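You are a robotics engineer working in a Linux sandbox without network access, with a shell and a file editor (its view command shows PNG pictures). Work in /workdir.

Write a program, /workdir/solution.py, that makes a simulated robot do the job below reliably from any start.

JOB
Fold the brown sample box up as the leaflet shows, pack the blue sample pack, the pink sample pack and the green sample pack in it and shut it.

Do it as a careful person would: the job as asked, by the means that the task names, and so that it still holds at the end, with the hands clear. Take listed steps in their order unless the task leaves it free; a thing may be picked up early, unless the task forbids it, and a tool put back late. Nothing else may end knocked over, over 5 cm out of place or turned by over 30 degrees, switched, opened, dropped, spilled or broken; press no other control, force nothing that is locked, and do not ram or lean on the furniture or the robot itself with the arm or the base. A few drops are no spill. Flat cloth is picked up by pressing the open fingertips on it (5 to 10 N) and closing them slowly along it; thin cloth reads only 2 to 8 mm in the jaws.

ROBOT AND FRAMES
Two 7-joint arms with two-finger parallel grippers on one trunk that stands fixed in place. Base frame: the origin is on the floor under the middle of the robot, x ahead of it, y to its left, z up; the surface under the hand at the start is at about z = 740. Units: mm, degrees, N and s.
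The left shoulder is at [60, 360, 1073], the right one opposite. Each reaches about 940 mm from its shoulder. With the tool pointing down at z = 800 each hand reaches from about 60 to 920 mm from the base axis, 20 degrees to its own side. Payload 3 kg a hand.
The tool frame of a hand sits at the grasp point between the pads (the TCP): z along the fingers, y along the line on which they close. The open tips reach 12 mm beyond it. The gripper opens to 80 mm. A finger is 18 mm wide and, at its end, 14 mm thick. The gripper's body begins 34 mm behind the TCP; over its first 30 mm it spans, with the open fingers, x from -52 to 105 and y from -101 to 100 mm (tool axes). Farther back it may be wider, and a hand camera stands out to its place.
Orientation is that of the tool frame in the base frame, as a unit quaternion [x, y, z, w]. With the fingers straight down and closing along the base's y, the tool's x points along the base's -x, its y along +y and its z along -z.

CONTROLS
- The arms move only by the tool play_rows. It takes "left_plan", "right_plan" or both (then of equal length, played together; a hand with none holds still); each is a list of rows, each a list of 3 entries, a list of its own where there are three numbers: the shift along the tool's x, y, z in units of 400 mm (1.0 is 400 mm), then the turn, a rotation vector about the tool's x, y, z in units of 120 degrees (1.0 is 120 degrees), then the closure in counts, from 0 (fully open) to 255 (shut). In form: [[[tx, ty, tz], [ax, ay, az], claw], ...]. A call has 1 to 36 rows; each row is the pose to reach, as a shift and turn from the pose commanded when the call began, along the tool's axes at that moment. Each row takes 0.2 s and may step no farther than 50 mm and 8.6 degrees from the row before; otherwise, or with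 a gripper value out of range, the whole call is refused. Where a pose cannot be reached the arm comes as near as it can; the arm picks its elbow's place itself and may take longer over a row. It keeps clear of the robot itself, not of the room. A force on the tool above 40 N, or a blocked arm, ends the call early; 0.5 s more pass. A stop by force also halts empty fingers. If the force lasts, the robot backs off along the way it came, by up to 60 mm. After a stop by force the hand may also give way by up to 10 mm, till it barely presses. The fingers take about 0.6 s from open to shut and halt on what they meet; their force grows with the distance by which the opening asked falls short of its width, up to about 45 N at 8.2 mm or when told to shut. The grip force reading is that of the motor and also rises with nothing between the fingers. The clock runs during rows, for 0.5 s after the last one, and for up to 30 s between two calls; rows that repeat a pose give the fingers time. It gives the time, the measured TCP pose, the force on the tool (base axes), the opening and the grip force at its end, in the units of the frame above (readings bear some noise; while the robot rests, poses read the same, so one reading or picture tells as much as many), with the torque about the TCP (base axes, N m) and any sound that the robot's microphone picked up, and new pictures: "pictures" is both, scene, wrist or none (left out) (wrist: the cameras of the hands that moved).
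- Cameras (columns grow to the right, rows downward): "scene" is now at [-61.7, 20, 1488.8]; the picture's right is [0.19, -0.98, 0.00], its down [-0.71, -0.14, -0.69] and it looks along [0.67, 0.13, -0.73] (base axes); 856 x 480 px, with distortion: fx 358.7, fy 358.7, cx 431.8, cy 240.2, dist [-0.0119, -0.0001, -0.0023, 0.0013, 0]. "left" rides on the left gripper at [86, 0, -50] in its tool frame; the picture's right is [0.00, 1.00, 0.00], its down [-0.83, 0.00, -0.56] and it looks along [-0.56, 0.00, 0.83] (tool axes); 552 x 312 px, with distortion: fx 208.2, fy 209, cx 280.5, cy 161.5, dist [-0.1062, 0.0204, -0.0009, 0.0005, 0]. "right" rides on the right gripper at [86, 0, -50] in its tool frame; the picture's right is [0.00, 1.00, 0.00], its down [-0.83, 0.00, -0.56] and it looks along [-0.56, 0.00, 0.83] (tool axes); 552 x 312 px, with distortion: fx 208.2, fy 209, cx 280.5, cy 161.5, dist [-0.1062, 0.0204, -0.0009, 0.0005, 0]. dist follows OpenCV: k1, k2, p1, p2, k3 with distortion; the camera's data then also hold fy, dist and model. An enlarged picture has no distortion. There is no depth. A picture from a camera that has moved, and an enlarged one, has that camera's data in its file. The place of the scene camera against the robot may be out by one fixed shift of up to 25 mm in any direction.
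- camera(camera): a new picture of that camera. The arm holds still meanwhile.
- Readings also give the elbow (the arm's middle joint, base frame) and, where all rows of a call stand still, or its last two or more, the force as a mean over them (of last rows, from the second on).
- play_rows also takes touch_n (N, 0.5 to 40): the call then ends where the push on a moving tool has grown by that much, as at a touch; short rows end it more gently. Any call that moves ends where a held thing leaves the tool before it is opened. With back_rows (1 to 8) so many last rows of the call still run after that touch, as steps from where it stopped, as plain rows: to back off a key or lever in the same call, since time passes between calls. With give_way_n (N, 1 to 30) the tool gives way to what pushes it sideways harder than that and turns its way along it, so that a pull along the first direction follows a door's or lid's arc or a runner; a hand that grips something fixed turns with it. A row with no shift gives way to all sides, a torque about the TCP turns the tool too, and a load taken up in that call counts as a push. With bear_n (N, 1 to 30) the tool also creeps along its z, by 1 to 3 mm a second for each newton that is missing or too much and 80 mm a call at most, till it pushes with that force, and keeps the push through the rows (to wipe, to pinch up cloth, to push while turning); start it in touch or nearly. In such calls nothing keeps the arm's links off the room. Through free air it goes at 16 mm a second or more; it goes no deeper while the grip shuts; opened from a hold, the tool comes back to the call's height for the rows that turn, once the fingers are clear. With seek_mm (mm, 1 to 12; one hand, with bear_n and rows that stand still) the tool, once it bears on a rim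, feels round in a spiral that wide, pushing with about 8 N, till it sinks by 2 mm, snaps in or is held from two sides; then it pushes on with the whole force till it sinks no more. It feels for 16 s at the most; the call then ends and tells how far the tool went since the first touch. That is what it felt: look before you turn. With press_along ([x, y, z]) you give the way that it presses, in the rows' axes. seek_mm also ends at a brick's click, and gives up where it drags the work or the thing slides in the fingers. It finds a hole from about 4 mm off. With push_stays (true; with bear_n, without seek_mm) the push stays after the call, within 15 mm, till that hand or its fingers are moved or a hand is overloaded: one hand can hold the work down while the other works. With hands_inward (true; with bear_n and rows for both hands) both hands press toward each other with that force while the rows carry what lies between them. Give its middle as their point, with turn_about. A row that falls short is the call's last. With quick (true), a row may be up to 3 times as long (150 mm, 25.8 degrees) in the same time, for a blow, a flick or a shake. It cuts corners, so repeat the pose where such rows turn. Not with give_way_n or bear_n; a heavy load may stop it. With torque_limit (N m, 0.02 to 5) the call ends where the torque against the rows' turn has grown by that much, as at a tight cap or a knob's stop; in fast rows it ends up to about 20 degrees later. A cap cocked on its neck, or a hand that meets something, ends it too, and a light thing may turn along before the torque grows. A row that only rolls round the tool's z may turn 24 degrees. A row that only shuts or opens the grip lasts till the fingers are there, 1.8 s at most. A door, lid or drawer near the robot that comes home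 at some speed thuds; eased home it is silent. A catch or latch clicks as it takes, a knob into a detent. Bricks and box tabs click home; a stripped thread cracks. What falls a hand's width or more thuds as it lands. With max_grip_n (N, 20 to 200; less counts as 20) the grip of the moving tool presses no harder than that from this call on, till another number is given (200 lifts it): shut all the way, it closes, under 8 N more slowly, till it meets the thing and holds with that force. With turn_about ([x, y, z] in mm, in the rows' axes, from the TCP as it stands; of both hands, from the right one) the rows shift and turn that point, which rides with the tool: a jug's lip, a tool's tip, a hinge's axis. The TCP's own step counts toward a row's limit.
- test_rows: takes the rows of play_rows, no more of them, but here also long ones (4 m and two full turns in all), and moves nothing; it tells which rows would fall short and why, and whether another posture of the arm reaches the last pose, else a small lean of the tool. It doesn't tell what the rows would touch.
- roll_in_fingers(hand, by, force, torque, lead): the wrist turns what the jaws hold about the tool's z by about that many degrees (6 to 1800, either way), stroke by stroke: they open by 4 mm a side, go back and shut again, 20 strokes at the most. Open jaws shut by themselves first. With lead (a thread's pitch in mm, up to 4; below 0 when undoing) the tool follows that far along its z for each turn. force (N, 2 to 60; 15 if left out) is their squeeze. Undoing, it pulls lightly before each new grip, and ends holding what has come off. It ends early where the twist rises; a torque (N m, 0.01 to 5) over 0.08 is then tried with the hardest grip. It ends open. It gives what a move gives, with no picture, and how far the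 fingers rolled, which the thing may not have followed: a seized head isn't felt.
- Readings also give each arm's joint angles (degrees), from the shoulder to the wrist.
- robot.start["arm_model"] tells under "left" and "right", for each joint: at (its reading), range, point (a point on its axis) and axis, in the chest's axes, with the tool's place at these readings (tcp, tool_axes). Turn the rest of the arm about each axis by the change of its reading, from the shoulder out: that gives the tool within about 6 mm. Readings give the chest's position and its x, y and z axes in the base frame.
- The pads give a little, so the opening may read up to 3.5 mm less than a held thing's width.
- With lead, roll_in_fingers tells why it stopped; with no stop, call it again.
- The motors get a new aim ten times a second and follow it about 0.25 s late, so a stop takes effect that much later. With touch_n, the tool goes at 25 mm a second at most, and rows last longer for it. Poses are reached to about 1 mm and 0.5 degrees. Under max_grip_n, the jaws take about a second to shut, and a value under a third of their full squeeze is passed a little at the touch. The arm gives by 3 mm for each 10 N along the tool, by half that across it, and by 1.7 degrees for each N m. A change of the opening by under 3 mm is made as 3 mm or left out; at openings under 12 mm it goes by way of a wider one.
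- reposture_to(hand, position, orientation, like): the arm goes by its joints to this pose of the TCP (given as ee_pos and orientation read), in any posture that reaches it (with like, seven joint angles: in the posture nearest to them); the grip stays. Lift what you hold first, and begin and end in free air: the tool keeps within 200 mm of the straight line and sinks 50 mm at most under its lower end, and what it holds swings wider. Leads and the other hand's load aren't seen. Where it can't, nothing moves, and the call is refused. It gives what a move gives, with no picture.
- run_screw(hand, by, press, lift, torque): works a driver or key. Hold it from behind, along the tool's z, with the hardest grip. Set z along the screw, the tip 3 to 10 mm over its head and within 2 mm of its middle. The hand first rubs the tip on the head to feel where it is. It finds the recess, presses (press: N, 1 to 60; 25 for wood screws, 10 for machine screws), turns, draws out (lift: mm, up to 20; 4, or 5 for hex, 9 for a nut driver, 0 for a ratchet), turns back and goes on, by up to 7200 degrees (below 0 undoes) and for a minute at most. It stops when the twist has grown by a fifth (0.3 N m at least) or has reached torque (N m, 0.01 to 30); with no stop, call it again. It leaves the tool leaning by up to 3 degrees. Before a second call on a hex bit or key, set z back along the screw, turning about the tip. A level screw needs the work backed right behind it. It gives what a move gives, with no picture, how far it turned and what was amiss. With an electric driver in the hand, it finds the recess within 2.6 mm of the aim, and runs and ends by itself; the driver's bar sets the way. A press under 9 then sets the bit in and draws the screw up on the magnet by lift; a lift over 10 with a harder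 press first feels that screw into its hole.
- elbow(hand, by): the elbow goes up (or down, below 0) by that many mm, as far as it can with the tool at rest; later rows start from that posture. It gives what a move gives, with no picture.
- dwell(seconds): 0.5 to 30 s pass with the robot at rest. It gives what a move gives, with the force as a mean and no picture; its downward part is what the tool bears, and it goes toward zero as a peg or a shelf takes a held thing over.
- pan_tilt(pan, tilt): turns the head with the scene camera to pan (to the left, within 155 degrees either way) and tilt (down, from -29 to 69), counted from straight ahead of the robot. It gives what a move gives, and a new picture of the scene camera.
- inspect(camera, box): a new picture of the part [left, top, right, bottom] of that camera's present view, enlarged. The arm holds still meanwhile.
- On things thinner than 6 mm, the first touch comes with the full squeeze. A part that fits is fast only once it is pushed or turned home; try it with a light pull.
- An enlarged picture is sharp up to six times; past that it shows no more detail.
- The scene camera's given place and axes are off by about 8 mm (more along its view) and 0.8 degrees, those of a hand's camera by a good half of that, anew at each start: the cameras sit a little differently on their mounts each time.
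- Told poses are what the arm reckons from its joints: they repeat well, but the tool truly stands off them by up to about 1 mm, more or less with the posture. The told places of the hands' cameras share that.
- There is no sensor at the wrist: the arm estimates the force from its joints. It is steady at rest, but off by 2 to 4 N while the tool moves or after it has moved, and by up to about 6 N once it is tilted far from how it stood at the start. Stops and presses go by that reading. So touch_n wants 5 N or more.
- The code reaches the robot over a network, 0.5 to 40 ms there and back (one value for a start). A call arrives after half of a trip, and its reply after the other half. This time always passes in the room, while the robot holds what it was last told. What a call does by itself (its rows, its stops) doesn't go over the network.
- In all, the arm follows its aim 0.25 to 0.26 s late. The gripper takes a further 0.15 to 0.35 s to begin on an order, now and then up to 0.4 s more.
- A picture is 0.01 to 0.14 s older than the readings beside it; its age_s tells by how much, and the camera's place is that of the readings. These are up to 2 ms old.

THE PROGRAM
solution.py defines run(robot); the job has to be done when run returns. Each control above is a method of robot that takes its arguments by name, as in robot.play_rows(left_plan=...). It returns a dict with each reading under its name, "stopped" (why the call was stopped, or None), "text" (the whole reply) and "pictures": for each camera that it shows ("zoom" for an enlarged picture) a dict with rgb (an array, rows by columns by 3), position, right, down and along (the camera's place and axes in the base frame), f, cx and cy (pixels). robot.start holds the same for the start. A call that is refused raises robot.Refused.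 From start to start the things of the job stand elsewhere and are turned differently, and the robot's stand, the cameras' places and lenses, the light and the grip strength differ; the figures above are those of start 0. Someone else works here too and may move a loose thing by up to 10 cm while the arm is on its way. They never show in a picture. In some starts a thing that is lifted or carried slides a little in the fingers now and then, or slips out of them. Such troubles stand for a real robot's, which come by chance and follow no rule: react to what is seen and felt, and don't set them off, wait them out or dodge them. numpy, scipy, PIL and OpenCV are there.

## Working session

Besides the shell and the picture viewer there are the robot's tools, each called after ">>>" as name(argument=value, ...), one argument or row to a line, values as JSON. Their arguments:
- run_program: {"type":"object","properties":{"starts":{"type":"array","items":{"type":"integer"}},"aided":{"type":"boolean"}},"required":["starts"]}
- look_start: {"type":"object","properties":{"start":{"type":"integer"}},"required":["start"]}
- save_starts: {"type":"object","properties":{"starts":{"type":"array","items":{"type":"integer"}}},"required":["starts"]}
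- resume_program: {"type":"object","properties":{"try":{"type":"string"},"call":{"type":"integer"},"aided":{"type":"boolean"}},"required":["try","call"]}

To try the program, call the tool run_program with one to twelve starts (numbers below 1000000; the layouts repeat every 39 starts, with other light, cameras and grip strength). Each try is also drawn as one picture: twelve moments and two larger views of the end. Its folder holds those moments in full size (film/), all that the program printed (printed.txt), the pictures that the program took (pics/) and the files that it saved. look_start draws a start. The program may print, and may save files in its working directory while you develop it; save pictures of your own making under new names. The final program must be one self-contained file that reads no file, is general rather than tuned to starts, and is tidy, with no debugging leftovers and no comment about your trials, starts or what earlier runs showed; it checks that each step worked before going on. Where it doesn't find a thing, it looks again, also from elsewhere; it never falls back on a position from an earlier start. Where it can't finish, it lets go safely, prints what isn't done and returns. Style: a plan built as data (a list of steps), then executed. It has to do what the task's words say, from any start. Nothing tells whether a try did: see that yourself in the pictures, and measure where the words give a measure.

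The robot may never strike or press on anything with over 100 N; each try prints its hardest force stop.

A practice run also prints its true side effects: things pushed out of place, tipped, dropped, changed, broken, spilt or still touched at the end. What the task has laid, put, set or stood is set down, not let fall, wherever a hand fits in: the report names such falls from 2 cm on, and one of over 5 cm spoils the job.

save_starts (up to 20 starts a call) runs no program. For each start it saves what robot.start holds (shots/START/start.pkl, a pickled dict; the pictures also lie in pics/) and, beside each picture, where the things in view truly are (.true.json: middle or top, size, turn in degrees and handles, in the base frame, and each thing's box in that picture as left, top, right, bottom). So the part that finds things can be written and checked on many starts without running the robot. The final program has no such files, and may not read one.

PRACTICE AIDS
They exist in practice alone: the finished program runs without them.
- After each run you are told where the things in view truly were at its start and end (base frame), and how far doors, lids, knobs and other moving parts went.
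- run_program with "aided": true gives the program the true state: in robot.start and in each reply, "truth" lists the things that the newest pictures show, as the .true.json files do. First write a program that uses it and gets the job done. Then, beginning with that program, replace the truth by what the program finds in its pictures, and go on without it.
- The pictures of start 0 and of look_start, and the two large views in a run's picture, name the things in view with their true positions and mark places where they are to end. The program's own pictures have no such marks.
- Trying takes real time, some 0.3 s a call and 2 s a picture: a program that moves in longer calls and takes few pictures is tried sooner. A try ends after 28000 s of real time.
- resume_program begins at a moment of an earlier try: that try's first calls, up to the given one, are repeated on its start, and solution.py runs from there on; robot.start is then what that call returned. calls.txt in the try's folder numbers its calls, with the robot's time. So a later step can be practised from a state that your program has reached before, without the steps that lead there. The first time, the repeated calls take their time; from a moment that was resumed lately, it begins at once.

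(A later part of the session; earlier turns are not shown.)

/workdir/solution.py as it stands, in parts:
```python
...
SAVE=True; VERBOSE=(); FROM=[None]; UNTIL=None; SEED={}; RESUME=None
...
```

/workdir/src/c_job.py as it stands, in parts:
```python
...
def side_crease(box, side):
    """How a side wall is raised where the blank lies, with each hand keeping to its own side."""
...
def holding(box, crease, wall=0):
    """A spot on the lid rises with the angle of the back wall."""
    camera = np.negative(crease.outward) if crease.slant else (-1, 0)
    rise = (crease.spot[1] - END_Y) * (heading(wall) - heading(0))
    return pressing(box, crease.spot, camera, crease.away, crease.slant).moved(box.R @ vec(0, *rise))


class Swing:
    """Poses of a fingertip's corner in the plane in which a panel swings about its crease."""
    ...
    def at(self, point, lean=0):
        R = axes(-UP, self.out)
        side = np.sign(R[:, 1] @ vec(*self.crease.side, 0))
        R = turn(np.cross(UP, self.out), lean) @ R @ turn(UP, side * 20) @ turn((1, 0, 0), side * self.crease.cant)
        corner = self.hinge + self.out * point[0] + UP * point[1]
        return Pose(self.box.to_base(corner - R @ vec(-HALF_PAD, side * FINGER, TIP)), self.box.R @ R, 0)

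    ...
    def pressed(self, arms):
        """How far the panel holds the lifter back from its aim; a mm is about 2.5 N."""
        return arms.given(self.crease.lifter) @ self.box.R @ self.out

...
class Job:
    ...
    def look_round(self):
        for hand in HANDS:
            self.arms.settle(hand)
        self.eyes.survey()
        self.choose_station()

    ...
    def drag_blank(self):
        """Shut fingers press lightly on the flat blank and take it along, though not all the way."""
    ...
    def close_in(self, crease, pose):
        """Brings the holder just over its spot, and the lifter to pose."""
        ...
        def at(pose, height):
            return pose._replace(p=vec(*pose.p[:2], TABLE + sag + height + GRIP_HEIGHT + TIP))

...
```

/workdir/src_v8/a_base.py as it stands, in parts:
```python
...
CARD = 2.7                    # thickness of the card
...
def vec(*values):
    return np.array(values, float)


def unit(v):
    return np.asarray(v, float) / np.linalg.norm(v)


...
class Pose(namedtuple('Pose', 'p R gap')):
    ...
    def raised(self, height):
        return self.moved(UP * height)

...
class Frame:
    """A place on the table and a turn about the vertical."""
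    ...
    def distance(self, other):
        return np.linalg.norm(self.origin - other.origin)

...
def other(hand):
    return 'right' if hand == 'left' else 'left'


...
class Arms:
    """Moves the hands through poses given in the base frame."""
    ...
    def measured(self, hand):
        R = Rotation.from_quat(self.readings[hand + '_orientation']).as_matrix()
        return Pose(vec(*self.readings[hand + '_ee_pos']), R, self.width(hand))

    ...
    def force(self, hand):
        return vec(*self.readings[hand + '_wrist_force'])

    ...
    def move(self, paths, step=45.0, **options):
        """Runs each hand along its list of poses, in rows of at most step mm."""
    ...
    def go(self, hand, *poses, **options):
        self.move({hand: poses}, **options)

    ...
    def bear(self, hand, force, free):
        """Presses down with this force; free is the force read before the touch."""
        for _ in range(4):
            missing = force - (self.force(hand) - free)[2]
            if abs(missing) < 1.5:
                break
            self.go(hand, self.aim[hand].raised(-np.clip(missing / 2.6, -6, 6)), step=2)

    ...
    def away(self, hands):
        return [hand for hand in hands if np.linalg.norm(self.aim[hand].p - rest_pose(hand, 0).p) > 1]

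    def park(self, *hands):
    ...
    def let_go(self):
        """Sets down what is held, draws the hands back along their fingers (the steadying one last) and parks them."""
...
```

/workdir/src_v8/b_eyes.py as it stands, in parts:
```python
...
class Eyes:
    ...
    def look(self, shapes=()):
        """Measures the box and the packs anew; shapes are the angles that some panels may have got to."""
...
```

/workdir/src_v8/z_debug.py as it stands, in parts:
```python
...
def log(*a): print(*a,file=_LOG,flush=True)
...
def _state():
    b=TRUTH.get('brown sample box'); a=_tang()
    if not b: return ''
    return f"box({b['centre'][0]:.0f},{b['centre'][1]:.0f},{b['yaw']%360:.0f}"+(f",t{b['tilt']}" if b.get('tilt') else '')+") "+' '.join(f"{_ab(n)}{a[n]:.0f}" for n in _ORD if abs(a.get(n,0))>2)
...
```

```bash
cd /workdir && cut -c1-170 runs/113_start3019/log.txt | head -90
```

```text
      5 R[617.4 -199.4 239.7] f[0.2 0.0 -0.3] w80.0 g0 box(552,-36,195) 
      8 R[502.2 -173.3 240.1] f[0.1 -0.4 1.2] w80.0 g0 box(552,-36,195) 
      11 R[476.7 -58.3 240.3] f[0.5 0.1 -0.3] w80.0 g0 box(552,-36,195) 
      14 R[470.0 -500.2 190.5] f[-0.4 -0.8 -0.3] w80.0 g0 box(552,-36,195) 
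      16 L[542.7 7.3 239.6] f[-0.1 -0.7 0.3] w80.0 g0 box(552,-36,195) 
      19 L[471.4 -114.6 240.1] f[0.1 -0.4 -1.0] w80.0 g0 box(552,-36,195) 
      22 L[470.1 500.4 189.5] f[-0.4 -2.3 1.1] w80.0 g0 box(552,-36,195) 
edge 390 left 500 station 570 -40 box(552,-36,195)   b(-303,-292,9,-50) p(-97,-280,9,45) g(-214,-189,9,-41) err(0.9,-0.8,0.1) 
27 t47 fold the near side up 
      28 L[-34.7 -9.8 24.1] f[0.1 2.4 -2.0] w0.0 g18 R[157.9 12.3 20.0] f[-0.3 0.3 0.2] w0.0 g17 box(552,-36,195) 
      30 L[-35.2 -9.3 17.1] f[2.6 -0.8 13.2] w0.0 g17 R[157.9 12.0 14.8] f[1.4 1.2 5.7] w0.0 g17 box(552,-37,195) 
      31 L[-35.2 -9.3 16.6] f[3.2 -2.0 17.4] w0.0 g17 box(552,-37,195) 
      32 L[-35.1 -9.0 16.5] f[3.4 -2.7 19.8] w0.0 g17 box(552,-37,195) 
      33 R[152.7 12.2 14.8] f[2.2 0.3 -0.1] w0.0 g17 box(552,-37,195) 
      34 R[150.7 12.8 14.5] f[8.5 1.3 2.5] w0.0 g17 box(554,-36,195) 
      35 R[150.2 12.7 14.5] f[12.4 3.4 4.0] w0.0 g17 box(554,-36,195) 
      36 R[126.8 12.7 53.6] f[8.7 2.4 5.7] w0.0 g17 box(556,-36,195) NS56
      37 R[156.2 12.3 18.0] f[-0.3 0.7 1.2] w0.0 g17 box(556,-36,195) NS24
      38 R[79.6 12.3 35.2] f[6.0 1.0 6.1] w0.0 g16 box(556,-36,195) NS136 NFE-3 NBE-3
      40 R[119.9 12.9 95.6] f[-1.3 -0.5 -0.4] w0.0 g17 box(556,-36,195) NS79
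      41 L[-35.2 -10.1 87.7] f[0.2 0.0 -1.4] w0.0 g16 box(555,-36,196) NS79
      42 L[-59.5 -540.9 189.9] f[1.7 0.1 -1.2] w0.0 g18 R[200.5 425.8 190.0] f[-0.4 -0.7 0.0] w0.0 g17 box(555,-36,196) NS79
    ok box(555,-36,196) NS79  err(0.4,-0.8,-0.1) 
end 44
```

```bash
cd /workdir && cat dev/e4.py; for n in 105 109; do python3 dev/e4.py $n; done 2>&1 | cut -c1-200 | head -60; grep -h -B3 "passed its limit" runs/109*/log.txt | grep -v TROUBLE | cut -c1-150 | head -70
```

```text
import glob,re,sys,collections
cnt=collections.Counter(); stops=collections.defaultdict(list)
for d in sorted(glob.glob('/workdir/runs/*')):
    n=d.split('/')[-1]
    if not n[:3].isdigit() or int(n[:3])<int(sys.argv[1]): continue
    try: L=open(d+'/log.txt').read().split('\n')
    except: continue
    step='';first=0
    for i,l in enumerate(L):
        m=re.match(r'(\d+) t\d+ (NEED# )?([a-z ]+)',l)
        if m: step=m.group(3).strip(); first=int(m.group(1)); cnt[step]+=1; seen=False
        m=re.match(r'   ! (\d+) .*stopped in row (\d+) \((\w+) hand\): the force',l)
        if m and not seen: stops[step].append(f"{n[:3]}/{n[9:]}:{m.group(3)[0]}+{int(m.group(1))-first}r{m.group(2)}"); seen=True
for s in cnt: print(f'{s:32s}',cnt[s],len(stops[s]),' '.join(stops[s]))
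fold the near side up            33 7 105/2007:l+11r2 105/2012:r+9r2 105/2027:r+8r2 109/2042:l+12r3 109/2043:r+8r2 109/2045:r+8r2 109/2045:r+9r3
lay the blank square             24 0 
fold the far side up             24 0 
fold the front ears in           31 5 105/2010:r+5r1 105/2010:r+5r1 109/2040:r+8r5 109/2075:r+7r5 109/2076:r+14r5
fold the back ears in            29 3 105/2007:l+8r5 105/2034:l+6r1 109/2076:l+7r5
lift the front wall              24 0 
roll the inner wall over         24 0 
press the back ears in           25 0 
raise the back wall              24 0 
fold the near wing up            24 0 
fold the far wing up             24 0 
fold the flap up                 24 0 
set the tray down                25 0 
set the tray well on the table   10 0 
pack the blue pack               28 0 
pack the pink pack               30 0 
make room for the green pack     26 0 
pack the green pack              26 0 
leave room for the wings         26 0 
shut the lid                     24 0 
clear the packs off the work place 48 0 
bring the blank within reach     5 0 
take the blue pack out again     1 0 
take the pink pack out again     2 0 
put the blank back               5 0 
clear the packs off the work place 26 0 
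fold the near side up            17 4 109/2042:l+12r3 109/2043:r+8r2 109/2045:r+8r2 109/2045:r+9r3
lay the blank square             12 0 
fold the far side up             12 0 
fold the front ears in           16 3 109/2040:r+8r5 109/2075:r+7r5 109/2076:r+14r5
fold the back ears in            14 1 109/2076:l+7r5
lift the front wall              12 0 
roll the inner wall over         12 0 
press the back ears in           12 0 
raise the back wall              12 0 
fold the near wing up            12 0 
fold the far wing up             12 0 
set the tray down                13 0 
put the blank back               5 0 
fold the flap up                 12 0 
set the tray well on the table   3 0 
pack the blue pack               12 0 
pack the pink pack               12 0 
make room for the green pack     12 0 
pack the green pack              12 0 
leave room for the wings         12 0 
shut the lid                     12 0 
bring the blank within reach     2 0 
      113 L[-96.4 -108.2 39.2] f[-0.8 0.1 -1.0] w29.9 g0 box(568,-41,179) NS78 FS79
      114 L[-96.1 -107.9 38.8] f[0.6 0.9 -0.4] w2.5 g37 box(569,-41,179) NS78 FS81
      115 L[-70.2 -70.2 43.1] f[-1.1 -7.3 0.2] w2.5 g37 box(569,-40,179) NS78 FS82 FFE111
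   ! 116 stopped in row 5 (right hand): the force on the tool passed its limit  : 1, the hardest at 40 N
      116 L[-77.2 -58.1 42.7] f[0.8 0.1 -1.3] w2.5 g38 box(574,-50,184) NS78 FS79 FFE133
--
      120 R[149.7 -21.9 15.4] f[11.4 2.1 1.3] w0.0 g21 box(648,-249,210) 
      121 R[126.1 -22.1 54.6] f[7.8 1.6 4.6] w0.0 g21 box(650,-248,210) NS57
      122 R[155.1 -22.5 18.7] f[-0.3 -0.9 0.9] w0.0 g22 box(650,-248,210) NS25
   ! 123 stopped in row 3 (left hand): the force on the tool passed its limit a : 1, the hardest at 40 N
      123 R[145.8 -23.6 17.8] f[0.9 -0.1 0.1] w0.0 g21 box(651,-248,211) NS25
--
      85 L[152.5 -31.4 14.2] f[2.4 -0.1 2.3] w0.0 g18 box(516,-193,171) 
      86 L[150.1 -30.8 14.5] f[5.3 -0.1 3.0] w0.0 g18 box(516,-193,171) 
      87 L[149.8 -30.8 14.5] f[8.0 -0.9 4.1] w0.0 g17 box(517,-193,171) 
   ! 88 stopped in row 2 (right hand): the force on the tool passed its limit  : 1, the hardest at 40 N
      88 L[148.3 -30.7 14.5] f[-0.4 -0.1 -0.1] w0.0 g17 box(519,-194,171) 
--
      52 R[-34.7 -24.8 16.1] f[5.9 2.4 21.6] w0.0 g31 box(671,-124,168) 
      53 L[153.9 -47.9 14.4] f[8.1 -1.7 3.3] w0.0 g28 box(672,-124,168) 
      54 L[152.1 -47.3 14.6] f[13.1 -2.7 5.5] w0.0 g27 box(673,-125,168) 
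   ! 55 stopped in row 2 (right hand): the force on the tool passed its limit  : 1, the hardest at 40 N
      55 L[150.4 -47.5 14.3] f[0.5 -0.5 3.9] w0.0 g28 box(675,-126,168) 
--
      69 R[-35.5 -25.6 16.4] f[3.0 3.5 22.8] w0.0 g0 box(675,-126,168) 
      70 L[154.5 -46.3 14.5] f[5.5 -1.2 4.2] w0.0 g27 box(675,-126,168) 
      71 L[153.4 -46.8 14.5] f[13.3 -1.8 6.0] w0.0 g28 box(676,-126,168) 
   ! 72 stopped in row 3 (right hand): the force on the tool passed its limit  : 2, the hardest at 40 N
      72 L[152.5 -46.4 14.6] f[4.1 -2.5 7.7] w0.0 g27 box(677,-127,167) 
--
      152 L[-96.1 -107.9 39.0] f[0.2 0.4 0.1] w30.0 g0 box(566,-40,179) NS78 FS79
      153 L[-95.7 -107.9 39.3] f[-0.1 -0.9 0.2] w2.7 g42 box(566,-40,179) NS78 FS82
      154 L[-69.1 -68.8 43.0] f[-0.5 -3.8 1.4] w2.7 g43 box(566,-40,179) NS78 FS82 FFE111
   ! 155 stopped in row 5 (right hand): the force on the tool passed its limit  : 1, the hardest at 40 N
      155 L[-78.5 -56.7 43.0] f[-0.5 -0.2 1.1] w2.7 g42 box(591,-63,195) NS78 FS80 FFE125
--
      82 L[98.1 -107.6 38.7] f[-0.5 0.9 1.7] w30.6 g0 box(571,-42,180) NS77 FS79 FFE80
      83 L[98.1 -108.1 38.4] f[-2.0 0.3 2.2] w2.6 g43 box(571,-42,180) NS81 FS79 FFE80
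      84 L[69.8 -67.0 43.4] f[-3.3 2.1 -0.2] w2.6 g44 box(570,-41,180) NS81 FS79 NFE110 FFE80
   ! 85 stopped in row 5 (right hand): the force on the tool passed its limit  : 1, the hardest at 40 N
      85 L[77.0 -55.6 42.9] f[0.8 1.8 0.1] w2.6 g43 box(551,-60,166) NS80 FS79 NFE128 FFE79
--
      123 R[-96.2 108.2 38.9] f[-0.3 -1.3 0.4] w29.9 g0 box(571,-41,180) NS77 FS78 NFE81 FFE79
      124 R[-96.5 108.0 39.1] f[0.9 -2.2 0.5] w2.6 g43 box(572,-41,180) NS77 FS81 NFE81 FFE79
      125 R[-70.4 68.9 42.8] f[0.1 2.0 3.4] w2.4 g43 box(573,-42,180) NS77 FS82 NFE81 FFE79 FBE111
   ! 126 stopped in row 5 (left hand): the force on the tool passed its limit a : 2, the hardest at 40 N
      126 R[-78.3 57.4 43.1] f[-0.7 -1.4 0.1] w2.6 g43 box(581,-30,173) NS77 FS78 NFE80 FFE79 FBE133
```

```bash
cd /workdir && cat > dev/x_bite.py <<'E'
def trial(job, force, step, pause, spot):
    arms, box = job.arms, job.eyes.box
    crease = side_crease(box, 1)
    crease = crease._replace(spot=(spot, crease.spot[1]))
    swing = Swing(box, crease)
    lifter, holder, hold, start = crease.lifter, other(crease.lifter), holding(box, crease), crease.length + 6
    job.close_in(crease, swing.at((start, 4)))
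    free = arms.force(holder)
    low = -CARD / 2 - 2
    arms.move({holder: [hold.raised(-force * 0.3)], lifter: [swing.at((start, low))]}, step=3)
    arms.bear(holder, force, free)
    f0 = arms.force(holder)
    lev = lambda: arms.measured(lifter).p[2] - swing.at((start, -CARD / 2)).p[2]
    swing.hinge[2] += lev()
    arms.go(lifter, *[swing.at((start - way, -CARD / 2 - 0.7)) for way in (0, 2, 4, 6)])
    low = -CARD / 2 - 0.7 - np.clip(lev() - 0.3, 0, 1.5)
    out = []
    for bite in range(4, 15, 2):
        arms.go(lifter, swing.at((crease.length - bite, low)), step=step)
        out.append(f'{bite}:{swing.pressed(arms):.1f}')
        if swing.pressed(arms) > 3.6:
            break
    return f'{f0} -> {arms.force(holder)} ' + ' '.join(out)
def run(robot):
    job = Job(robot); _J[0] = job
    job.look_round()
    for n in range(6):
        for v in VARIANTS:
            b0 = job.eyes.box
            try: r = trial(job, *v)
            except Trouble as e: r = 'STOP ' + str(e)[:40]
            job.arms.let_go(); job.eyes.look()
            log('TRIAL', v, r, _state(), f'{job.eyes.box.distance(b0):.1f}')
            if job.eyes.box.x > 600:
                job.station = Frame(540, -36, 180); job.eyes.edge -= 10; job.drag_blank(); job.eyes.edge += 10; job.arms.park(); job.eyes.look()
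VERBOSE=(); SAVE=False
VARIANTS=[(23,2,0,-35),(17,2,0,-35),(28,2,0,-35),(23,0.5,0,-35),(23,2,0,20)]
E
./mr 113_start3019 27 'fold the near side up' "$(cat dev/x_bite.py)"
```

```text
state of call 27
```

>>> resume_program(
  try="113_start3019",
  call=27,
  aided=true,
)

```text
start 3019: the program ran to its end; ended at 749 s after 464 calls; force stops 5, the hardest at 40 N; side effects: none; picture: runs/114_start3019/film.png
truly, at the start (base frame, mm): brown sample box middle [552.0, -36.0, 741.0], turned -165.0 degrees; blue sample pack middle [769.0, 324.0, 749.0], turned 145.0 degrees; brown sample box inside top [552.0, -38.0, 743.0], turned -165.0 degrees; pink sample pack middle [573.0, 260.0, 749.0], turned -120.0 degrees; green sample pack middle [710.0, 202.0, 749.0], turned 154.0 degrees; brown sample box left back ear middle [691.0, -108.0, 741.0], turned to 0.0 degrees (shut 90.0, open 0.0); brown sample box back wall middle [579.0, -139.0, 741.0], turned to -0.0 degrees (shut 90.0, open 0.0); brown sample box left lid wing middle [708.0, -212.0, 741.0], turned to 0.0 degrees (shut 90.0, open 0.0); brown sample box left side middle [664.0, -7.0, 741.0], turned to 0.0 degrees (shut 90.0, open 0.0); brown sample box lid middle [605.0, -236.0, 741.0], turned to 0.0 degrees (shut 90.0, open 0.0); brown sample box right back ear middle [468.0, -168.0, 741.0], turned to 0.0 degrees (shut 90.0, open 0.0); brown sample box lid flap middle [630.0, -329.0, 741.0], turned to 0.0 degrees (shut 90.0, open 0.0); brown sample box right lid wing middle [504.0, -266.0, 741.0], turned to 0.0 degrees (shut 90.0, open 0.0); leaflet middle [944.0, -6.0, 873.0], turned -96.0 degrees; brown sample box left front ear middle [636.0, 97.0, 741.0], turned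 to -0.0 degrees (shut 90.0, open 0.0); brown sample box right side middle [440.0, -66.0, 741.0], turned to 0.0 degrees (shut 90.0, open 0.0)
truly, at the end (base frame, mm): brown sample box middle [563.0, 14.0, 742.0], turned -149.0 degrees; blue sample pack middle [769.0, 324.0, 749.0], turned 145.0 degrees; brown sample box inside top [564.0, 12.0, 743.0], turned -149.0 degrees; pink sample pack middle [573.0, 260.0, 749.0], turned -120.0 degrees; green sample pack middle [710.0, 202.0, 749.0], turned 154.0 degrees; brown sample box right lid wing middle [579.0, -220.0, 742.0], turned to 0.1 degrees (shut 90.0, open 0.0); brown sample box inner wall middle [482.0, 151.0, 742.0], turned to 0.0 degrees (shut 90.0, open 0.0); brown sample box lid flap middle [718.0, -246.0, 741.0], turned to -0.0 degrees (shut 90.0, open 0.0); brown sample box left front ear middle [608.0, 165.0, 742.0], turned to 0.1 degrees (shut 90.0, open 0.0); brown sample box right back ear middle [518.0, -136.0, 745.0], turned to 0.0 degrees (shut 90.0, open 0.0); brown sample box wall top middle [495.0, 128.0, 742.0], turned to 0.0 degrees (shut 90.0, open 0.0); brown sample box lid middle [669.0, -164.0, 741.0], turned to 0.0 degrees (shut 90.0, open 0.0); brown sample box front wall middle [509.0, 105.0, 742.0], turned to 0.0 degrees (shut 90.0, open 0.0)
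truly, parts that move: brown sample box left back ear turns from 90 (shut) to 0 (open) degrees: 0 at the start, 0 to 0.1 on the way, 0.1 at the end; brown sample box back wall turns from 90 (shut) to 0 (open) degrees: -0 at the start, -0 to 0.1 on the way, -0 at the end; brown sample box left lid wing turns from 90 (shut) to 0 (open) degrees: 0 at the start, 0 to 0.1 on the way, 0.1 at the end; brown sample box left side turns from 90 (shut) to 0 (open) degrees: 0 at the start, 0 to 0.3 on the way, 0.3 at the end; brown sample box lid turns from 90 (shut) to 0 (open) degrees: 0 at the start, 0 to 0 on the way, 0 at the end; brown sample box right back ear turns from 90 (shut) to 0 (open) degrees: 0 at the start, 0 to 0.1 on the way, 0 at the end; brown sample box lid flap turns from 90 (shut) to 0 (open) degrees: 0 at the start, 0 to 0 on the way, -0 at the end; brown sample box right lid wing turns from 90 (shut) to 0 (open) degrees: 0 at the start, 0 to 0.1 on the way, 0.1 at the end
```

```bash
cd /workdir && grep TRIAL runs/114*/log.txt | sort -s -k2,5 | cut -c1-170
```

```text
TRIAL (17, 2, 0, -35) [-3.4  1.7 16. ] -> [-1.2  1.9 14.6] 4:3.9 box(553,-34,196)  1.1
TRIAL (17, 2, 0, -35) [-3.8  3.5 15.4] -> [-3.   3.  15.1] 4:4.6 box(554,-27,199) NS2 0.8
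TRIAL (17, 2, 0, -35) [-4.2  2.8 17.3] -> [-2.3  1.5 16.6] 4:4.5 box(554,-20,202) NS6 1.9
TRIAL (17, 2, 0, -35) [-2.8  3.2 16.2] -> [ 2.1  2.1 13.9] 4:4.8 box(553,-3,204) NS8 1.3
TRIAL (17, 2, 0, -35) [-4.4  3.6 16.1] -> [-2.3  3.6 16.6] 4:4.1 box(558,3,207) NS8 1.7
TRIAL (17, 2, 0, -35) [-2.7  3.6 14. ] -> [ 1.3  4.6 14.6] 4:4.6 box(564,10,209) NS8 1.3
TRIAL (23, 0.5, 0, -35) [-6.   4.  23.5] -> [-0.2  2.7 19.2] 4:2.8 6:3.9 box(553,-30,197)  2.2
TRIAL (23, 0.5, 0, -35) [-4.5  3.8 21.8] -> [-1.1  1.9 20.7] 4:4.2 box(553,-24,200) NS4 1.5
TRIAL (23, 0.5, 0, -35) [-4.7  5.4 23.4] -> [-3.7  4.9 22.9] 4:5.2 box(551,-7,203) NS8 12.0
TRIAL (23, 0.5, 0, -35) [-3.7  5.7 24.8] -> [-2.5  5.4 24.4] 4:5.2 box(554,0,205) NS8 1.6
TRIAL (23, 0.5, 0, -35) [-3.8  4.  25.1] -> [-2.3  3.9 25. ] 4:5.6 box(557,6,208) NS8 1.6
TRIAL (23, 0.5, 0, -35) [-4.6  5.  21.3] -> [-1.3  4.6 20.7] 4:5.3 box(564,12,210) NS8 0.7
TRIAL (23, 2, 0, -35) [-5.3  4.2 24.1] -> [-1.7  2.1 22.7] 4:3.2 6:4.6 box(552,-35,196)  1.9
TRIAL (23, 2, 0, -35) [-4.4  2.8 23. ] -> [-2.4  3.5 22.5] 4:3.8 box(553,-28,198)  1.5
TRIAL (23, 2, 0, -35) [-3.9  4.9 22.2] -> [-1.6  4.8 22.4] 4:4.5 box(553,-21,201) NS5 1.4
TRIAL (23, 2, 0, -35) STOP stopped in row 2 (left hand): the force  box(553,-4,203) NS8 2.3
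TRIAL (23, 2, 0, -35) [-2.8  2.1 22.4] -> [ 0.5  1.2 20.6] 4:5.3 box(556,2,206) NS8 1.4
TRIAL (23, 2, 0, -35) STOP stopped in row 2 (left hand): the force  box(563,9,209) NS10 3.2
TRIAL (23, 2, 0, 20) [-5.2  5.8 24.2] -> [-4.5  5.6 23.9] 4:4.6 box(553,-29,198)  1.2
TRIAL (23, 2, 0, 20) [-3.7  5.3 23. ] -> [-2.8  5.1 22.5] 4:4.8 box(553,-23,201) NS5 1.5
TRIAL (23, 2, 0, 20) [-1.8  3.7 22.7] -> [-0.1  3.2 22.3] 4:6.1 box(551,-5,203) NS7 1.4
TRIAL (23, 2, 0, 20) [-1.9  4.1 23.4] -> [-0.3  3.  21.4] 4:5.7 box(556,1,206) NS8 2.5
TRIAL (23, 2, 0, 20) [-4.4  3.7 21. ] -> [-3.   2.9 20.1] 4:5.4 box(561,7,209) NS9 4.4
TRIAL (23, 2, 0, 20) [-1.6  5.4 24.5] -> [-0.8  4.7 24.7] 4:5.5 box(563,14,211) NS8 1.9
TRIAL (28, 2, 0, -35) [-5.6  6.5 25.5] -> [-4.5  6.  25.1] 4:4.2 box(553,-32,197)  1.5
TRIAL (28, 2, 0, -35) [-5.6  6.6 28.2] -> [-4.9  6.1 27.5] 4:4.6 box(553,-25,200) NS4 1.8
TRIAL (28, 2, 0, -35) [-4.   3.2 26.5] -> [-2.3  2.9 26.1] 4:4.9 box(553,-18,202) NS6 1.9
TRIAL (28, 2, 0, -35) [-7.1  4.9 26.8] -> [-5.6  5.3 26.4] 4:5.6 box(553,-2,205) NS7 2.2
TRIAL (28, 2, 0, -35) [-4.9  5.2 29.6] -> [-4.1  4.9 29.1] 4:5.2 box(557,4,208) NS8 2.2
TRIAL (28, 2, 0, -35) [-3.2  7.4 27.5] -> [-2.4  7.3 27.2] 4:4.5 box(564,11,210) NS8 2.6
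```

```bash
cd /workdir && grep -n -B2 -A2 "!" runs/114*/log.txt | cut -c1-170; grep -c . runs/114*/log.txt; cat runs/114*/printed.txt | head
```

```text
13-TRIAL (17, 2, 0, -35) [-4.2  2.8 17.3] -> [-2.3  1.5 16.6] 4:4.5 box(554,-20,202) NS6 1.9
14-TRIAL (28, 2, 0, -35) [-4.   3.2 26.5] -> [-2.3  2.9 26.1] 4:4.9 box(553,-18,202) NS6 1.9
15:   ! 213 stopped in row 2 (left hand): the force on the tool passed its limit a : 1, the hardest at 40 N
16-TRIAL (23, 0.5, 0, -35) [-4.7  5.4 23.4] -> [-3.7  4.9 22.9] 4:5.2 box(551,-7,203) NS8 12.0
17-TRIAL (23, 2, 0, 20) [-1.8  3.7 22.7] -> [-0.1  3.2 22.3] 4:6.1 box(551,-5,203) NS7 1.4
18:   ! 243 stopped in row 2 (left hand): the force on the tool passed its limit a : 2, the hardest at 40 N
19-TRIAL (23, 2, 0, -35) STOP stopped in row 2 (left hand): the force  box(553,-4,203) NS8 2.3
20-TRIAL (17, 2, 0, -35) [-2.8  3.2 16.2] -> [ 2.1  2.1 13.9] 4:4.8 box(553,-3,204) NS8 1.3
21-TRIAL (28, 2, 0, -35) [-7.1  4.9 26.8] -> [-5.6  5.3 26.4] 4:5.6 box(553,-2,205) NS7 2.2
22-TRIAL (23, 0.5, 0, -35) [-3.7  5.7 24.8] -> [-2.5  5.4 24.4] 4:5.2 box(554,0,205) NS8 1.6
23:   ! 305 stopped in row 2 (left hand): the force on the tool passed its limit a : 3, the hardest at 40 N
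24-TRIAL (23, 2, 0, 20) [-1.9  4.1 23.4] -> [-0.3  3.  21.4] 4:5.7 box(556,1,206) NS8 2.5
25-TRIAL (23, 2, 0, -35) [-2.8  2.1 22.4] -> [ 0.5  1.2 20.6] 4:5.3 box(556,2,206) NS8 1.4
--
27-TRIAL (28, 2, 0, -35) [-4.9  5.2 29.6] -> [-4.1  4.9 29.1] 4:5.2 box(557,4,208) NS8 2.2
28-TRIAL (23, 0.5, 0, -35) [-3.8  4.  25.1] -> [-2.3  3.9 25. ] 4:5.6 box(557,6,208) NS8 1.6
29:   ! 381 stopped in row 2 (left hand): the force on the tool passed its limit a : 4, the hardest at 40 N
30-TRIAL (23, 2, 0, 20) [-4.4  3.7 21. ] -> [-3.   2.9 20.1] 4:5.4 box(561,7,209) NS9 4.4
31:   ! 395 stopped in row 2 (left hand): the force on the tool passed its limit a : 5, the hardest at 40 N
32-TRIAL (23, 2, 0, -35) STOP stopped in row 2 (left hand): the force  box(563,9,209) NS10 3.2
33-TRIAL (17, 2, 0, -35) [-2.7  3.6 14. ] -> [ 1.3  4.6 14.6] 4:4.6 box(564,10,209) NS8 1.3
36
```

```bash
cd /workdir && sed -i 's/for n in range(6)/for n in range(13)/; s/^VARIANTS=.*/VARIANTS=[(17,2,0,-35),(23,2,0,-35),(28,2,0,-35)]/' dev/x_bite.py && python3 - <<'E'
s=open('dev/x_bite.py').read()
s=s.replace("swing.pressed(arms) > 3.6","swing.pressed(arms) > 5.5")
s=s.replace("job.arms.let_go(); job.eyes.look()","n0=_S[0]; job.arms.let_go(); job.eyes.look(); r+=' LETGO'*(_S[0]-n0)")
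s+='''
_S=[0]
_c2=Arms.call
def _c3(s,control,**kw):
    r=_c2(s,control,**kw)
    if r['stopped'] and 'limit' in r['stopped']: _S[0]+=1
    return r
Arms.call=_c3
'''
open('dev/x_bite.py','w').write(s)
E
./mr 113_start3019 27 'fold the near side up' "$(cat dev/x_bite.py)"
```

```text
state of call 27
```

>>> resume_program(
  try="113_start3019",
  call=27,
  aided=true,
)

```text
start 3019: the program ran to its end; ended at 1012 s after 672 calls; force stops 12, the hardest at 40 N; side effects: none; picture: runs/115_start3019/film.png
truly, at the start (base frame, mm): brown sample box middle [552.0, -36.0, 741.0], turned -165.0 degrees; blue sample pack middle [769.0, 324.0, 749.0], turned 145.0 degrees; brown sample box inside top [552.0, -38.0, 743.0], turned -165.0 degrees; pink sample pack middle [573.0, 260.0, 749.0], turned -120.0 degrees; green sample pack middle [710.0, 202.0, 749.0], turned 154.0 degrees; brown sample box left back ear middle [691.0, -108.0, 741.0], turned to 0.0 degrees (shut 90.0, open 0.0); brown sample box back wall middle [579.0, -139.0, 741.0], turned to -0.0 degrees (shut 90.0, open 0.0); brown sample box left lid wing middle [708.0, -212.0, 741.0], turned to 0.0 degrees (shut 90.0, open 0.0); brown sample box left side middle [664.0, -7.0, 741.0], turned to 0.0 degrees (shut 90.0, open 0.0); brown sample box lid middle [605.0, -236.0, 741.0], turned to 0.0 degrees (shut 90.0, open 0.0); brown sample box right back ear middle [468.0, -168.0, 741.0], turned to 0.0 degrees (shut 90.0, open 0.0); brown sample box lid flap middle [630.0, -329.0, 741.0], turned to 0.0 degrees (shut 90.0, open 0.0); brown sample box right lid wing middle [504.0, -266.0, 741.0], turned to 0.0 degrees (shut 90.0, open 0.0); leaflet middle [944.0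, -6.0, 873.0], turned -96.0 degrees; brown sample box left front ear middle [636.0, 97.0, 741.0], turned to -0.0 degrees (shut 90.0, open 0.0); brown sample box right side middle [440.0, -66.0, 741.0], turned to 0.0 degrees (shut 90.0, open 0.0)
truly, at the end (base frame, mm): brown sample box middle [562.0, 2.0, 742.0], turned -138.0 degrees; blue sample pack middle [769.0, 324.0, 749.0], turned 145.0 degrees; brown sample box inside top [564.0, 1.0, 743.0], turned -138.0 degrees; pink sample pack middle [573.0, 260.0, 749.0], turned -120.0 degrees; green sample pack middle [710.0, 202.0, 749.0], turned 154.0 degrees; brown sample box right lid wing middle [624.0, -224.0, 742.0], turned to 0.0 degrees (shut 90.0, open 0.0); brown sample box right back ear middle [548.0, -153.0, 748.0], turned to 0.1 degrees (shut 90.0, open 0.0); brown sample box left front ear middle [576.0, 159.0, 742.0], turned to 0.2 degrees (shut 90.0, open 0.0); brown sample box inner wall middle [455.0, 121.0, 742.0], turned to -0.0 degrees (shut 90.0, open 0.0); brown sample box wall top middle [473.0, 101.0, 742.0], turned to 0.0 degrees (shut 90.0, open 0.0); brown sample box lid flap middle [765.0, -222.0, 741.0], turned to -0.0 degrees (shut 90.0, open 0.0)
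truly, parts that move: brown sample box left back ear turns from 90 (shut) to 0 (open) degrees: 0 at the start, 0 to 0.4 on the way, 0.4 at the end; brown sample box back wall turns from 90 (shut) to 0 (open) degrees: -0 at the start, -0 to 0.1 on the way, -0 at the end; brown sample box left lid wing turns from 90 (shut) to 0 (open) degrees: 0 at the start, 0 to 0.1 on the way, 0.1 at the end; brown sample box left side turns from 90 (shut) to 0 (open) degrees: 0 at the start, 0 to 0.3 on the way, 0.3 at the end; brown sample box lid turns from 90 (shut) to 0 (open) degrees: 0 at the start, -0.1 to 0 on the way, 0 at the end; brown sample box right back ear turns from 90 (shut) to 0 (open) degrees: 0 at the start, 0 to 0.1 on the way, 0.1 at the end; brown sample box lid flap turns from 90 (shut) to 0 (open) degrees: 0 at the start, 0 to 0 on the way, -0 at the end; brown sample box right lid wing turns from 90 (shut) to 0 (open) degrees: 0 at the start, 0 to 0 on the way, 0 at the end
```

```bash
cd /workdir && grep TRIAL runs/115*/log.txt | sort -s -k2,5 | cut -c1-150
```

```text
TRIAL (17, 2, 0, -35) [-3.8  3.4 18.1] -> [ 2.6  3.4 15.2] 4:3.0 6:4.2 8:5.5 10:6.3 box(555,-35,196) NS4 3.6
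TRIAL (17, 2, 0, -35) [-2.6  3.6 15. ] -> [ 2.6  3.6 15. ] 4:3.8 6:4.6 8:5.9 box(559,-18,198) NS6 2.6
TRIAL (17, 2, 0, -35) [-4.3  4.9 17.8] -> [ 3.7  2.3 15.1] 4:5.3 6:5.5 8:6.1 box(564,-15,200) NS9 3.0
TRIAL (17, 2, 0, -35) STOP stopped in row 1 (left hand): the force  box(578,-11,202) NS12 8.6
TRIAL (17, 2, 0, -35) [-3.6  1.8 16.4] -> [ 3.7  4.1 16.6] 4:4.2 6:4.4 8:5.1 10:5.7 LETGO box(588,-4,204) NS11 6.7
TRIAL (17, 2, 0, -35) STOP stopped in row 2 (left hand): the force  box(599,2,205) NS14 7.5
TRIAL (17, 2, 0, -35) [-4.1  0.8 13.4] -> [ 1.3  4.2 11.6] 4:4.0 6:3.6 8:4.4 10:5.9 box(538,-32,211) NS13 7.1
TRIAL (17, 2, 0, -35) [-3.7  3.1 16.3] -> [ 1.7  3.9 16. ] 4:3.2 6:3.5 8:4.8 10:4.8 12:6.0 box(546,-27,213) NS13 7.1
TRIAL (17, 2, 0, -35) [-2.7  3.1 17.9] -> [-0.2  4.8 16.5] 4:5.1 6:5.6 box(547,-23,215) NS13 1.9
TRIAL (17, 2, 0, -35) STOP stopped in row 1 (left hand): the force  box(552,-17,216) NS16 5.9
TRIAL (17, 2, 0, -35) [-3.1  2.9 17.4] -> [ 1.9  4.1 17.8] 4:4.0 6:4.9 8:6.3 box(558,-12,217) NS14 2.1
TRIAL (17, 2, 0, -35) [-4.2  3.  15.8] -> [ 2.9  4.7 15.7] 4:2.9 6:4.2 8:4.1 10:5.2 12:5.2 14:6.2 box(561,-6,219) NS15 8.9
TRIAL (17, 2, 0, -35) [-3.   3.2 18.3] -> [ 4.2  5.1 15.4] 4:4.8 6:5.4 8:6.1 box(563,-1,221) NS15 2.6
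TRIAL (23, 2, 0, -35) [-3.7  4.8 22.6] -> [-1.3  4.9 22. ] 4:4.1 6:5.6 LETGO box(554,-19,197) NS6 16.8
TRIAL (23, 2, 0, -35) [-3.   4.8 21.9] -> [ 2.8  2.5 22.5] 4:4.3 6:5.0 8:5.7 box(559,-17,199) NS7 1.4
TRIAL (23, 2, 0, -35) [-3.1  1.9 22.3] -> [ 3.2  3.7 18.5] 4:4.6 6:5.2 8:6.0 box(566,-14,201) NS10 2.7
TRIAL (23, 2, 0, -35) [-5.4  3.7 22.9] -> [-0.6  4.1 21.5] 4:5.6 box(579,-9,203) NS10 2.3
TRIAL (23, 2, 0, -35) STOP stopped in row 2 (left hand): the force  box(591,-3,204) NS12 7.9
TRIAL (23, 2, 0, -35) [-2.4  2.1 21. ] -> [-1.8  2.4 21.6] 4:4.0 6:5.3 8:5.7 box(536,-35,209) NS13 2.0
TRIAL (23, 2, 0, -35) [-3.1  4.3 22. ] -> [ 0.5  4.2 20.6] 4:5.1 6:6.5 LETGO box(543,-29,212) NS15 6.3
TRIAL (23, 2, 0, -35) [-3.7  4.8 23.1] -> [-2.7  3.9 23.6] 4:5.8 box(546,-26,214) NS13 1.1
TRIAL (23, 2, 0, -35) [-4.9  4.9 21.3] -> [ 2.2  3.6 20.4] 4:4.2 6:5.0 8:5.8 box(548,-22,215) NS14 2.1
TRIAL (23, 2, 0, -35) STOP stopped in row 2 (left hand): the force  box(556,-15,216) NS16 4.5
TRIAL (23, 2, 0, -35) STOP stopped in row 1 (left hand): the force  box(560,-11,218) NS16 2.4
TRIAL (23, 2, 0, -35) [-4.   4.6 22.1] -> [ 1.3  5.9 21.9] 4:4.6 6:5.6 box(562,-5,220) NS15 3.6
TRIAL (23, 2, 0, -35) [-3.9  4.4 25. ] -> [-0.6  5.1 22.8] 4:5.4 6:5.6 box(563,0,222) NS15 1.1
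TRIAL (28, 2, 0, -35) STOP stopped in row 2 (left hand): the force  box(556,-19,197) NS6 1.9
TRIAL (28, 2, 0, -35) STOP stopped in row 1 (left hand): the force  box(562,-16,199) NS9 4.4
TRIAL (28, 2, 0, -35) STOP stopped in row 3 (left hand): the force  box(570,-13,201) NS12 4.4
TRIAL (28, 2, 0, -35) [-4.7  6.4 27.2] -> [-3.3  5.8 26.9] 4:5.8 box(579,-8,203) NS10 1.0
TRIAL (28, 2, 0, -35) [-4.4  5.3 28.8] -> [-1.1  3.3 28.1] 4:5.1 6:5.3 8:6.9 box(592,-1,205) NS12 3.2
TRIAL (28, 2, 0, -35) [-3.5  7.  27.9] -> [-1.2  6.4 26.5] 4:3.8 6:5.0 8:5.5 box(535,-34,210) NS13 2.0
TRIAL (28, 2, 0, -35) [-3.6  7.2 26.8] -> [ 1.1  6.8 25.4] 4:5.5 6:6.2 box(544,-28,212) NS13 3.7
TRIAL (28, 2, 0, -35) [-3.8  6.8 29.4] -> [-3.1  6.7 28.8] 4:6.2 box(546,-24,214) NS13 1.5
TRIAL (28, 2, 0, -35) [-2.1  3.2 28.5] -> [-1.3  3.5 27.9] 4:6.1 box(546,-20,216) NS14 2.3
TRIAL (28, 2, 0, -35) [-3.5  5.1 26.7] -> [-1.9  5.  26. ] 4:6.1 box(556,-14,217) NS14 1.2
TRIAL (28, 2, 0, -35) [-3.9  5.2 28.9] -> [-2.9  6.3 29.6] 4:2.8 6:4.3 8:5.5 10:6.1 box(558,-8,218) NS15 2.7
TRIAL (28, 2, 0, -35) [-5.1  6.4 28.7] -> [-4.1  6.2 28.2] 4:3.5 6:4.4 8:5.8 box(561,-3,220) NS15 4.8
TRIAL (28, 2, 0, -35) [-4.6  5.8 25.3] -> [-0.7  5.8 22.1] 4:4.3 6:5.2 8:6.4 box(562,2,222) NS15 2.6
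```

```bash
cd /workdir && python3 - <<'E'
s=open('dev/x_bite.py').read()
s=s.replace("crease = crease._replace(spot=(spot, crease.spot[1]))","crease = crease._replace(spot=(spot, crease.spot[1]), away=tuple(unit(vec(pause, crease.away[1]))), slant=crease.slant*np.hypot(pause,1))")
s=s.replace("VARIANTS=[(17,2,0,-35),(23,2,0,-35),(28,2,0,-35)]","VARIANTS=[(23,0.4,0,-35),(23,2,0.6,-35),(23,2,-0.6,-35)]")
open('dev/x_bite.py','w').write(s)
E
./mr 113_start3019 27 'fold the near side up' "$(cat dev/x_bite.py)"
```

```text
state of call 27
```

>>> resume_program(
  try="113_start3019",
  call=27,
  aided=true,
)

```text
start 3019: the program ran to its end; ended at 1026 s after 658 calls; force stops 11, the hardest at 40 N; side effects: none; picture: runs/116_start3019/film.png
truly, at the start (base frame, mm): brown sample box middle [552.0, -36.0, 741.0], turned -165.0 degrees; blue sample pack middle [769.0, 324.0, 749.0], turned 145.0 degrees; brown sample box inside top [552.0, -38.0, 743.0], turned -165.0 degrees; pink sample pack middle [573.0, 260.0, 749.0], turned -120.0 degrees; green sample pack middle [710.0, 202.0, 749.0], turned 154.0 degrees; brown sample box left back ear middle [691.0, -108.0, 741.0], turned to 0.0 degrees (shut 90.0, open 0.0); brown sample box back wall middle [579.0, -139.0, 741.0], turned to -0.0 degrees (shut 90.0, open 0.0); brown sample box left lid wing middle [708.0, -212.0, 741.0], turned to 0.0 degrees (shut 90.0, open 0.0); brown sample box left side middle [664.0, -7.0, 741.0], turned to 0.0 degrees (shut 90.0, open 0.0); brown sample box lid middle [605.0, -236.0, 741.0], turned to 0.0 degrees (shut 90.0, open 0.0); brown sample box right back ear middle [468.0, -168.0, 741.0], turned to 0.0 degrees (shut 90.0, open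 0.0); brown sample box lid flap middle [630.0, -329.0, 741.0], turned to 0.0 degrees (shut 90.0, open 0.0); brown sample box right lid wing middle [504.0, -266.0, 741.0], turned to 0.0 degrees (shut 90.0, open 0.0); leaflet middle [944.0, -6.0, 873.0], turned -96.0 degrees; brown sample box left front ear middle [636.0, 97.0, 741.0], turned to -0.0 degrees (shut 90.0, open 0.0); brown sample box right side middle [440.0, -66.0, 741.0], turned to 0.0 degrees (shut 90.0, open 0.0)
truly, at the end (base frame, mm): brown sample box middle [586.0, 23.0, 742.0], turned -137.0 degrees; blue sample pack middle [769.0, 324.0, 749.0], turned 145.0 degrees; brown sample box inside top [587.0, 22.0, 743.0], turned -137.0 degrees; pink sample pack middle [573.0, 260.0, 749.0], turned -120.0 degrees; green sample pack middle [710.0, 202.0, 749.0], turned 154.0 degrees; brown sample box left front ear middle [598.0, 181.0, 742.0], turned to 0.2 degrees (shut 90.0, open 0.0); brown sample box right lid wing middle [649.0, -202.0, 742.0], turned to 0.1 degrees (shut 90.0, open 0.0); brown sample box inner wall middle [477.0, 141.0, 742.0], turned to -0.0 degrees (shut 90.0, open 0.0); brown sample box right back ear middle [572.0, -132.0, 748.0], turned to -0.0 degrees (shut 90.0, open 0.0); brown sample box wall top middle [496.0, 122.0, 742.0], turned to 0.0 degrees (shut 90.0, open 0.0); brown sample box front wall middle [514.0, 101.0, 742.0], turned to 0.0 degrees (shut 90.0, open 0.0)
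truly, parts that move: brown sample box left back ear turns from 90 (shut) to 0 (open) degrees: 0 at the start, 0 to 0.3 on the way, 0.3 at the end; brown sample box back wall turns from 90 (shut) to 0 (open) degrees: -0 at the start, -0 to 0.1 on the way, -0 at the end; brown sample box left lid wing turns from 90 (shut) to 0 (open) degrees: 0 at the start, 0 to 0.1 on the way, 0.1 at the end; brown sample box left side turns from 90 (shut) to 0 (open) degrees: 0 at the start, 0 to 0.3 on the way, 0.3 at the end; brown sample box lid turns from 90 (shut) to 0 (open) degrees: 0 at the start, 0 to 0 on the way, 0 at the end; brown sample box right back ear turns from 90 (shut) to 0 (open) degrees: 0 at the start, 0 to 0 on the way, -0 at the end; brown sample box lid flap turns from 90 (shut) to 0 (open) degrees: 0 at the start, 0 to 0 on the way, -0 at the end; brown sample box right lid wing turns from 90 (shut) to 0 (open) degrees: 0 at the start, 0 to 0.1 on the way, 0.1 at the end
```

```bash
cd /workdir && grep TRIAL runs/116*/log.txt | sort -s -k2,5 | cut -c1-150
```

```text
TRIAL (23, 0.4, 0, -35) [-4.8  3.8 21. ] -> [ 0.8  3.  20.6] 4:4.4 6:5.3 8:6.2 box(554,-35,196) NS2 2.8
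TRIAL (23, 0.4, 0, -35) [-5.2  2.7 22.5] -> [-1.5  2.2 21.7] 4:5.3 6:6.8 box(554,-30,198) NS8 1.6
TRIAL (23, 0.4, 0, -35) STOP stopped in row 4 (left hand): the force  box(556,-24,201) NS10 1.8
TRIAL (23, 0.4, 0, -35) [-6.1  1.9 22.5] -> [-2.2  2.  21.2] 4:4.2 6:5.6 box(556,-19,203) NS10 4.1
TRIAL (23, 0.4, 0, -35) STOP stopped in row 10 (left hand): the force box(561,-16,206) NS13 3.3
TRIAL (23, 0.4, 0, -35) STOP stopped in row 5 (left hand): the force  box(564,-13,208) NS13 3.8
TRIAL (23, 0.4, 0, -35) STOP stopped in row 5 (left hand): the force  box(568,-9,210) NS14 2.9
TRIAL (23, 0.4, 0, -35) STOP stopped in row 5 (left hand): the force  box(576,-4,212) NS14 8.0
TRIAL (23, 0.4, 0, -35) [-3.7  3.4 21.9] -> [ 0.8  4.5 19.6] 4:3.8 6:4.4 8:4.7 10:5.7 box(578,0,214) NS12 1.6
TRIAL (23, 0.4, 0, -35) STOP stopped in row 10 (left hand): the force box(581,4,216) NS14 2.9
TRIAL (23, 0.4, 0, -35) STOP stopped in row 5 (left hand): the force  box(586,10,218) NS16 5.2
TRIAL (23, 0.4, 0, -35) [-4.3  4.2 20.9] -> [ 1.   5.5 19.9] 4:3.3 6:4.3 8:4.8 10:5.6 box(586,14,220) NS15 1.1
TRIAL (23, 0.4, 0, -35) STOP stopped in row 6 (left hand): the force  box(587,19,221) NS17 4.2
TRIAL (23, 2, -0.6, -35) [-6.9  2.3 22.6] -> [-3.7  3.1 21.7] 4:4.4 6:5.9 box(553,-31,198) NS7 3.7
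TRIAL (23, 2, -0.6, -35) [-4.9  0.8 20.9] -> [-0.3  2.3 18.3] 4:4.8 6:6.0 box(554,-25,200) NS9 2.1
TRIAL (23, 2, -0.6, -35) [-5.7  3.2 24.3] -> [-4.5  3.2 23.6] 4:6.4 box(556,-20,202) NS9 2.1
TRIAL (23, 2, -0.6, -35) [-3.3  5.3 23.9] -> [-2.7  5.3 23.5] 4:3.7 6:4.9 8:5.8 LETGO box(558,-17,205) NS13 9.8
TRIAL (23, 2, -0.6, -35) [-3.8  1.9 20.8] -> [-1.9  2.  19.8] 4:5.5 box(562,-13,207) NS11 2.2
TRIAL (23, 2, -0.6, -35) [-2.7  1.1 22.7] -> [-1.5  0.9 20.5] 4:5.3 6:6.7 box(565,-10,210) NS12 2.6
TRIAL (23, 2, -0.6, -35) STOP stopped in row 2 (left hand): the force  box(569,-7,211) NS14 4.7
TRIAL (23, 2, -0.6, -35) [-4.5  5.4 22.9] -> [-3.8  5.4 22.3] 4:6.2 box(577,-2,213) NS13 2.8
TRIAL (23, 2, -0.6, -35) STOP stopped in row 3 (left hand): the force  box(579,3,216) NS15 4.4
TRIAL (23, 2, -0.6, -35) [-5.6  5.  24.5] -> [-2.1  5.3 23.1] 4:3.2 6:4.5 8:5.5 10:6.1 box(582,7,218) NS14 2.1
TRIAL (23, 2, -0.6, -35) [-5.2  6.2 23.7] -> [-2.8  6.5 23.2] 4:2.9 6:4.1 8:5.4 10:6.0 box(586,12,219) NS14 1.8
TRIAL (23, 2, -0.6, -35) [-4.6  4.  23.4] -> [-0.9  4.4 21.6] 4:3.0 6:3.7 8:5.0 10:6.1 box(583,17,221) NS15 3.0
TRIAL (23, 2, -0.6, -35) [-7.1  3.7 21.7] -> [-1.5  5.2 22.4] 4:2.8 6:4.1 8:5.2 10:4.5 12:5.6 box(586,23,223) NS16 3.5
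TRIAL (23, 2, 0.6, -35) [-2.7  4.8 23.2] -> [-2.1  4.4 22.6] 4:4.8 6:6.6 box(552,-34,197) NS7 1.6
TRIAL (23, 2, 0.6, -35) [-1.7  4.9 23.5] -> [-1.4  4.8 23.2] 4:5.2 6:6.8 box(552,-28,199) NS9 2.2
TRIAL (23, 2, 0.6, -35) [-1.5  4.2 24.1] -> [-1.   3.9 23.8] 4:3.9 6:5.8 box(554,-22,201) NS9 2.8
TRIAL (23, 2, 0.6, -35) [-2.3  4.7 22.9] -> [-2.6  4.5 23.3] 4:5.5 box(553,-18,204) NS11 5.4
TRIAL (23, 2, 0.6, -35) [-2.1  5.5 22.7] -> [-1.5  5.4 22.2] 4:6.4 box(560,-15,207) NS11 2.2
TRIAL (23, 2, 0.6, -35) [-3.   4.8 22.5] -> [-2.4  4.9 22.1] 4:6.1 box(563,-12,209) NS12 1.4
TRIAL (23, 2, 0.6, -35) [-3.3  5.1 23.1] -> [-2.5  5.  22.5] 4:3.7 6:4.8 8:5.7 box(566,-8,211) NS12 3.3
TRIAL (23, 2, 0.6, -35) [-3.8  5.5 24.2] -> [-3.5  5.8 24. ] 4:6.4 box(576,-4,213) NS12 1.4
TRIAL (23, 2, 0.6, -35) [-3.9  7.1 25. ] -> [-3.3  7.2 24.7] 4:3.6 6:4.9 8:6.0 box(575,1,215) NS13 3.6
TRIAL (23, 2, 0.6, -35) [-3.4  5.4 22.3] -> [-0.6  5.8 21.7] 4:5.4 6:6.4 box(580,5,217) NS13 5.3
TRIAL (23, 2, 0.6, -35) [-4.5  3.5 22.7] -> [-1.5  4.4 21.3] 4:3.4 6:4.2 8:5.3 10:5.9 box(585,11,219) NS14 1.9
TRIAL (23, 2, 0.6, -35) [-2.7  4.  23. ] -> [-2.2  4.  22.6] 4:3.9 6:4.3 8:5.7 box(583,14,220) NS15 3.3
TRIAL (23, 2, 0.6, -35) [-2.7  5.  23.5] -> [-0.5  5.7 23. ] 4:2.9 6:3.7 8:5.1 10:4.8 12:6.3 box(585,20,222) NS16 1.6
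```

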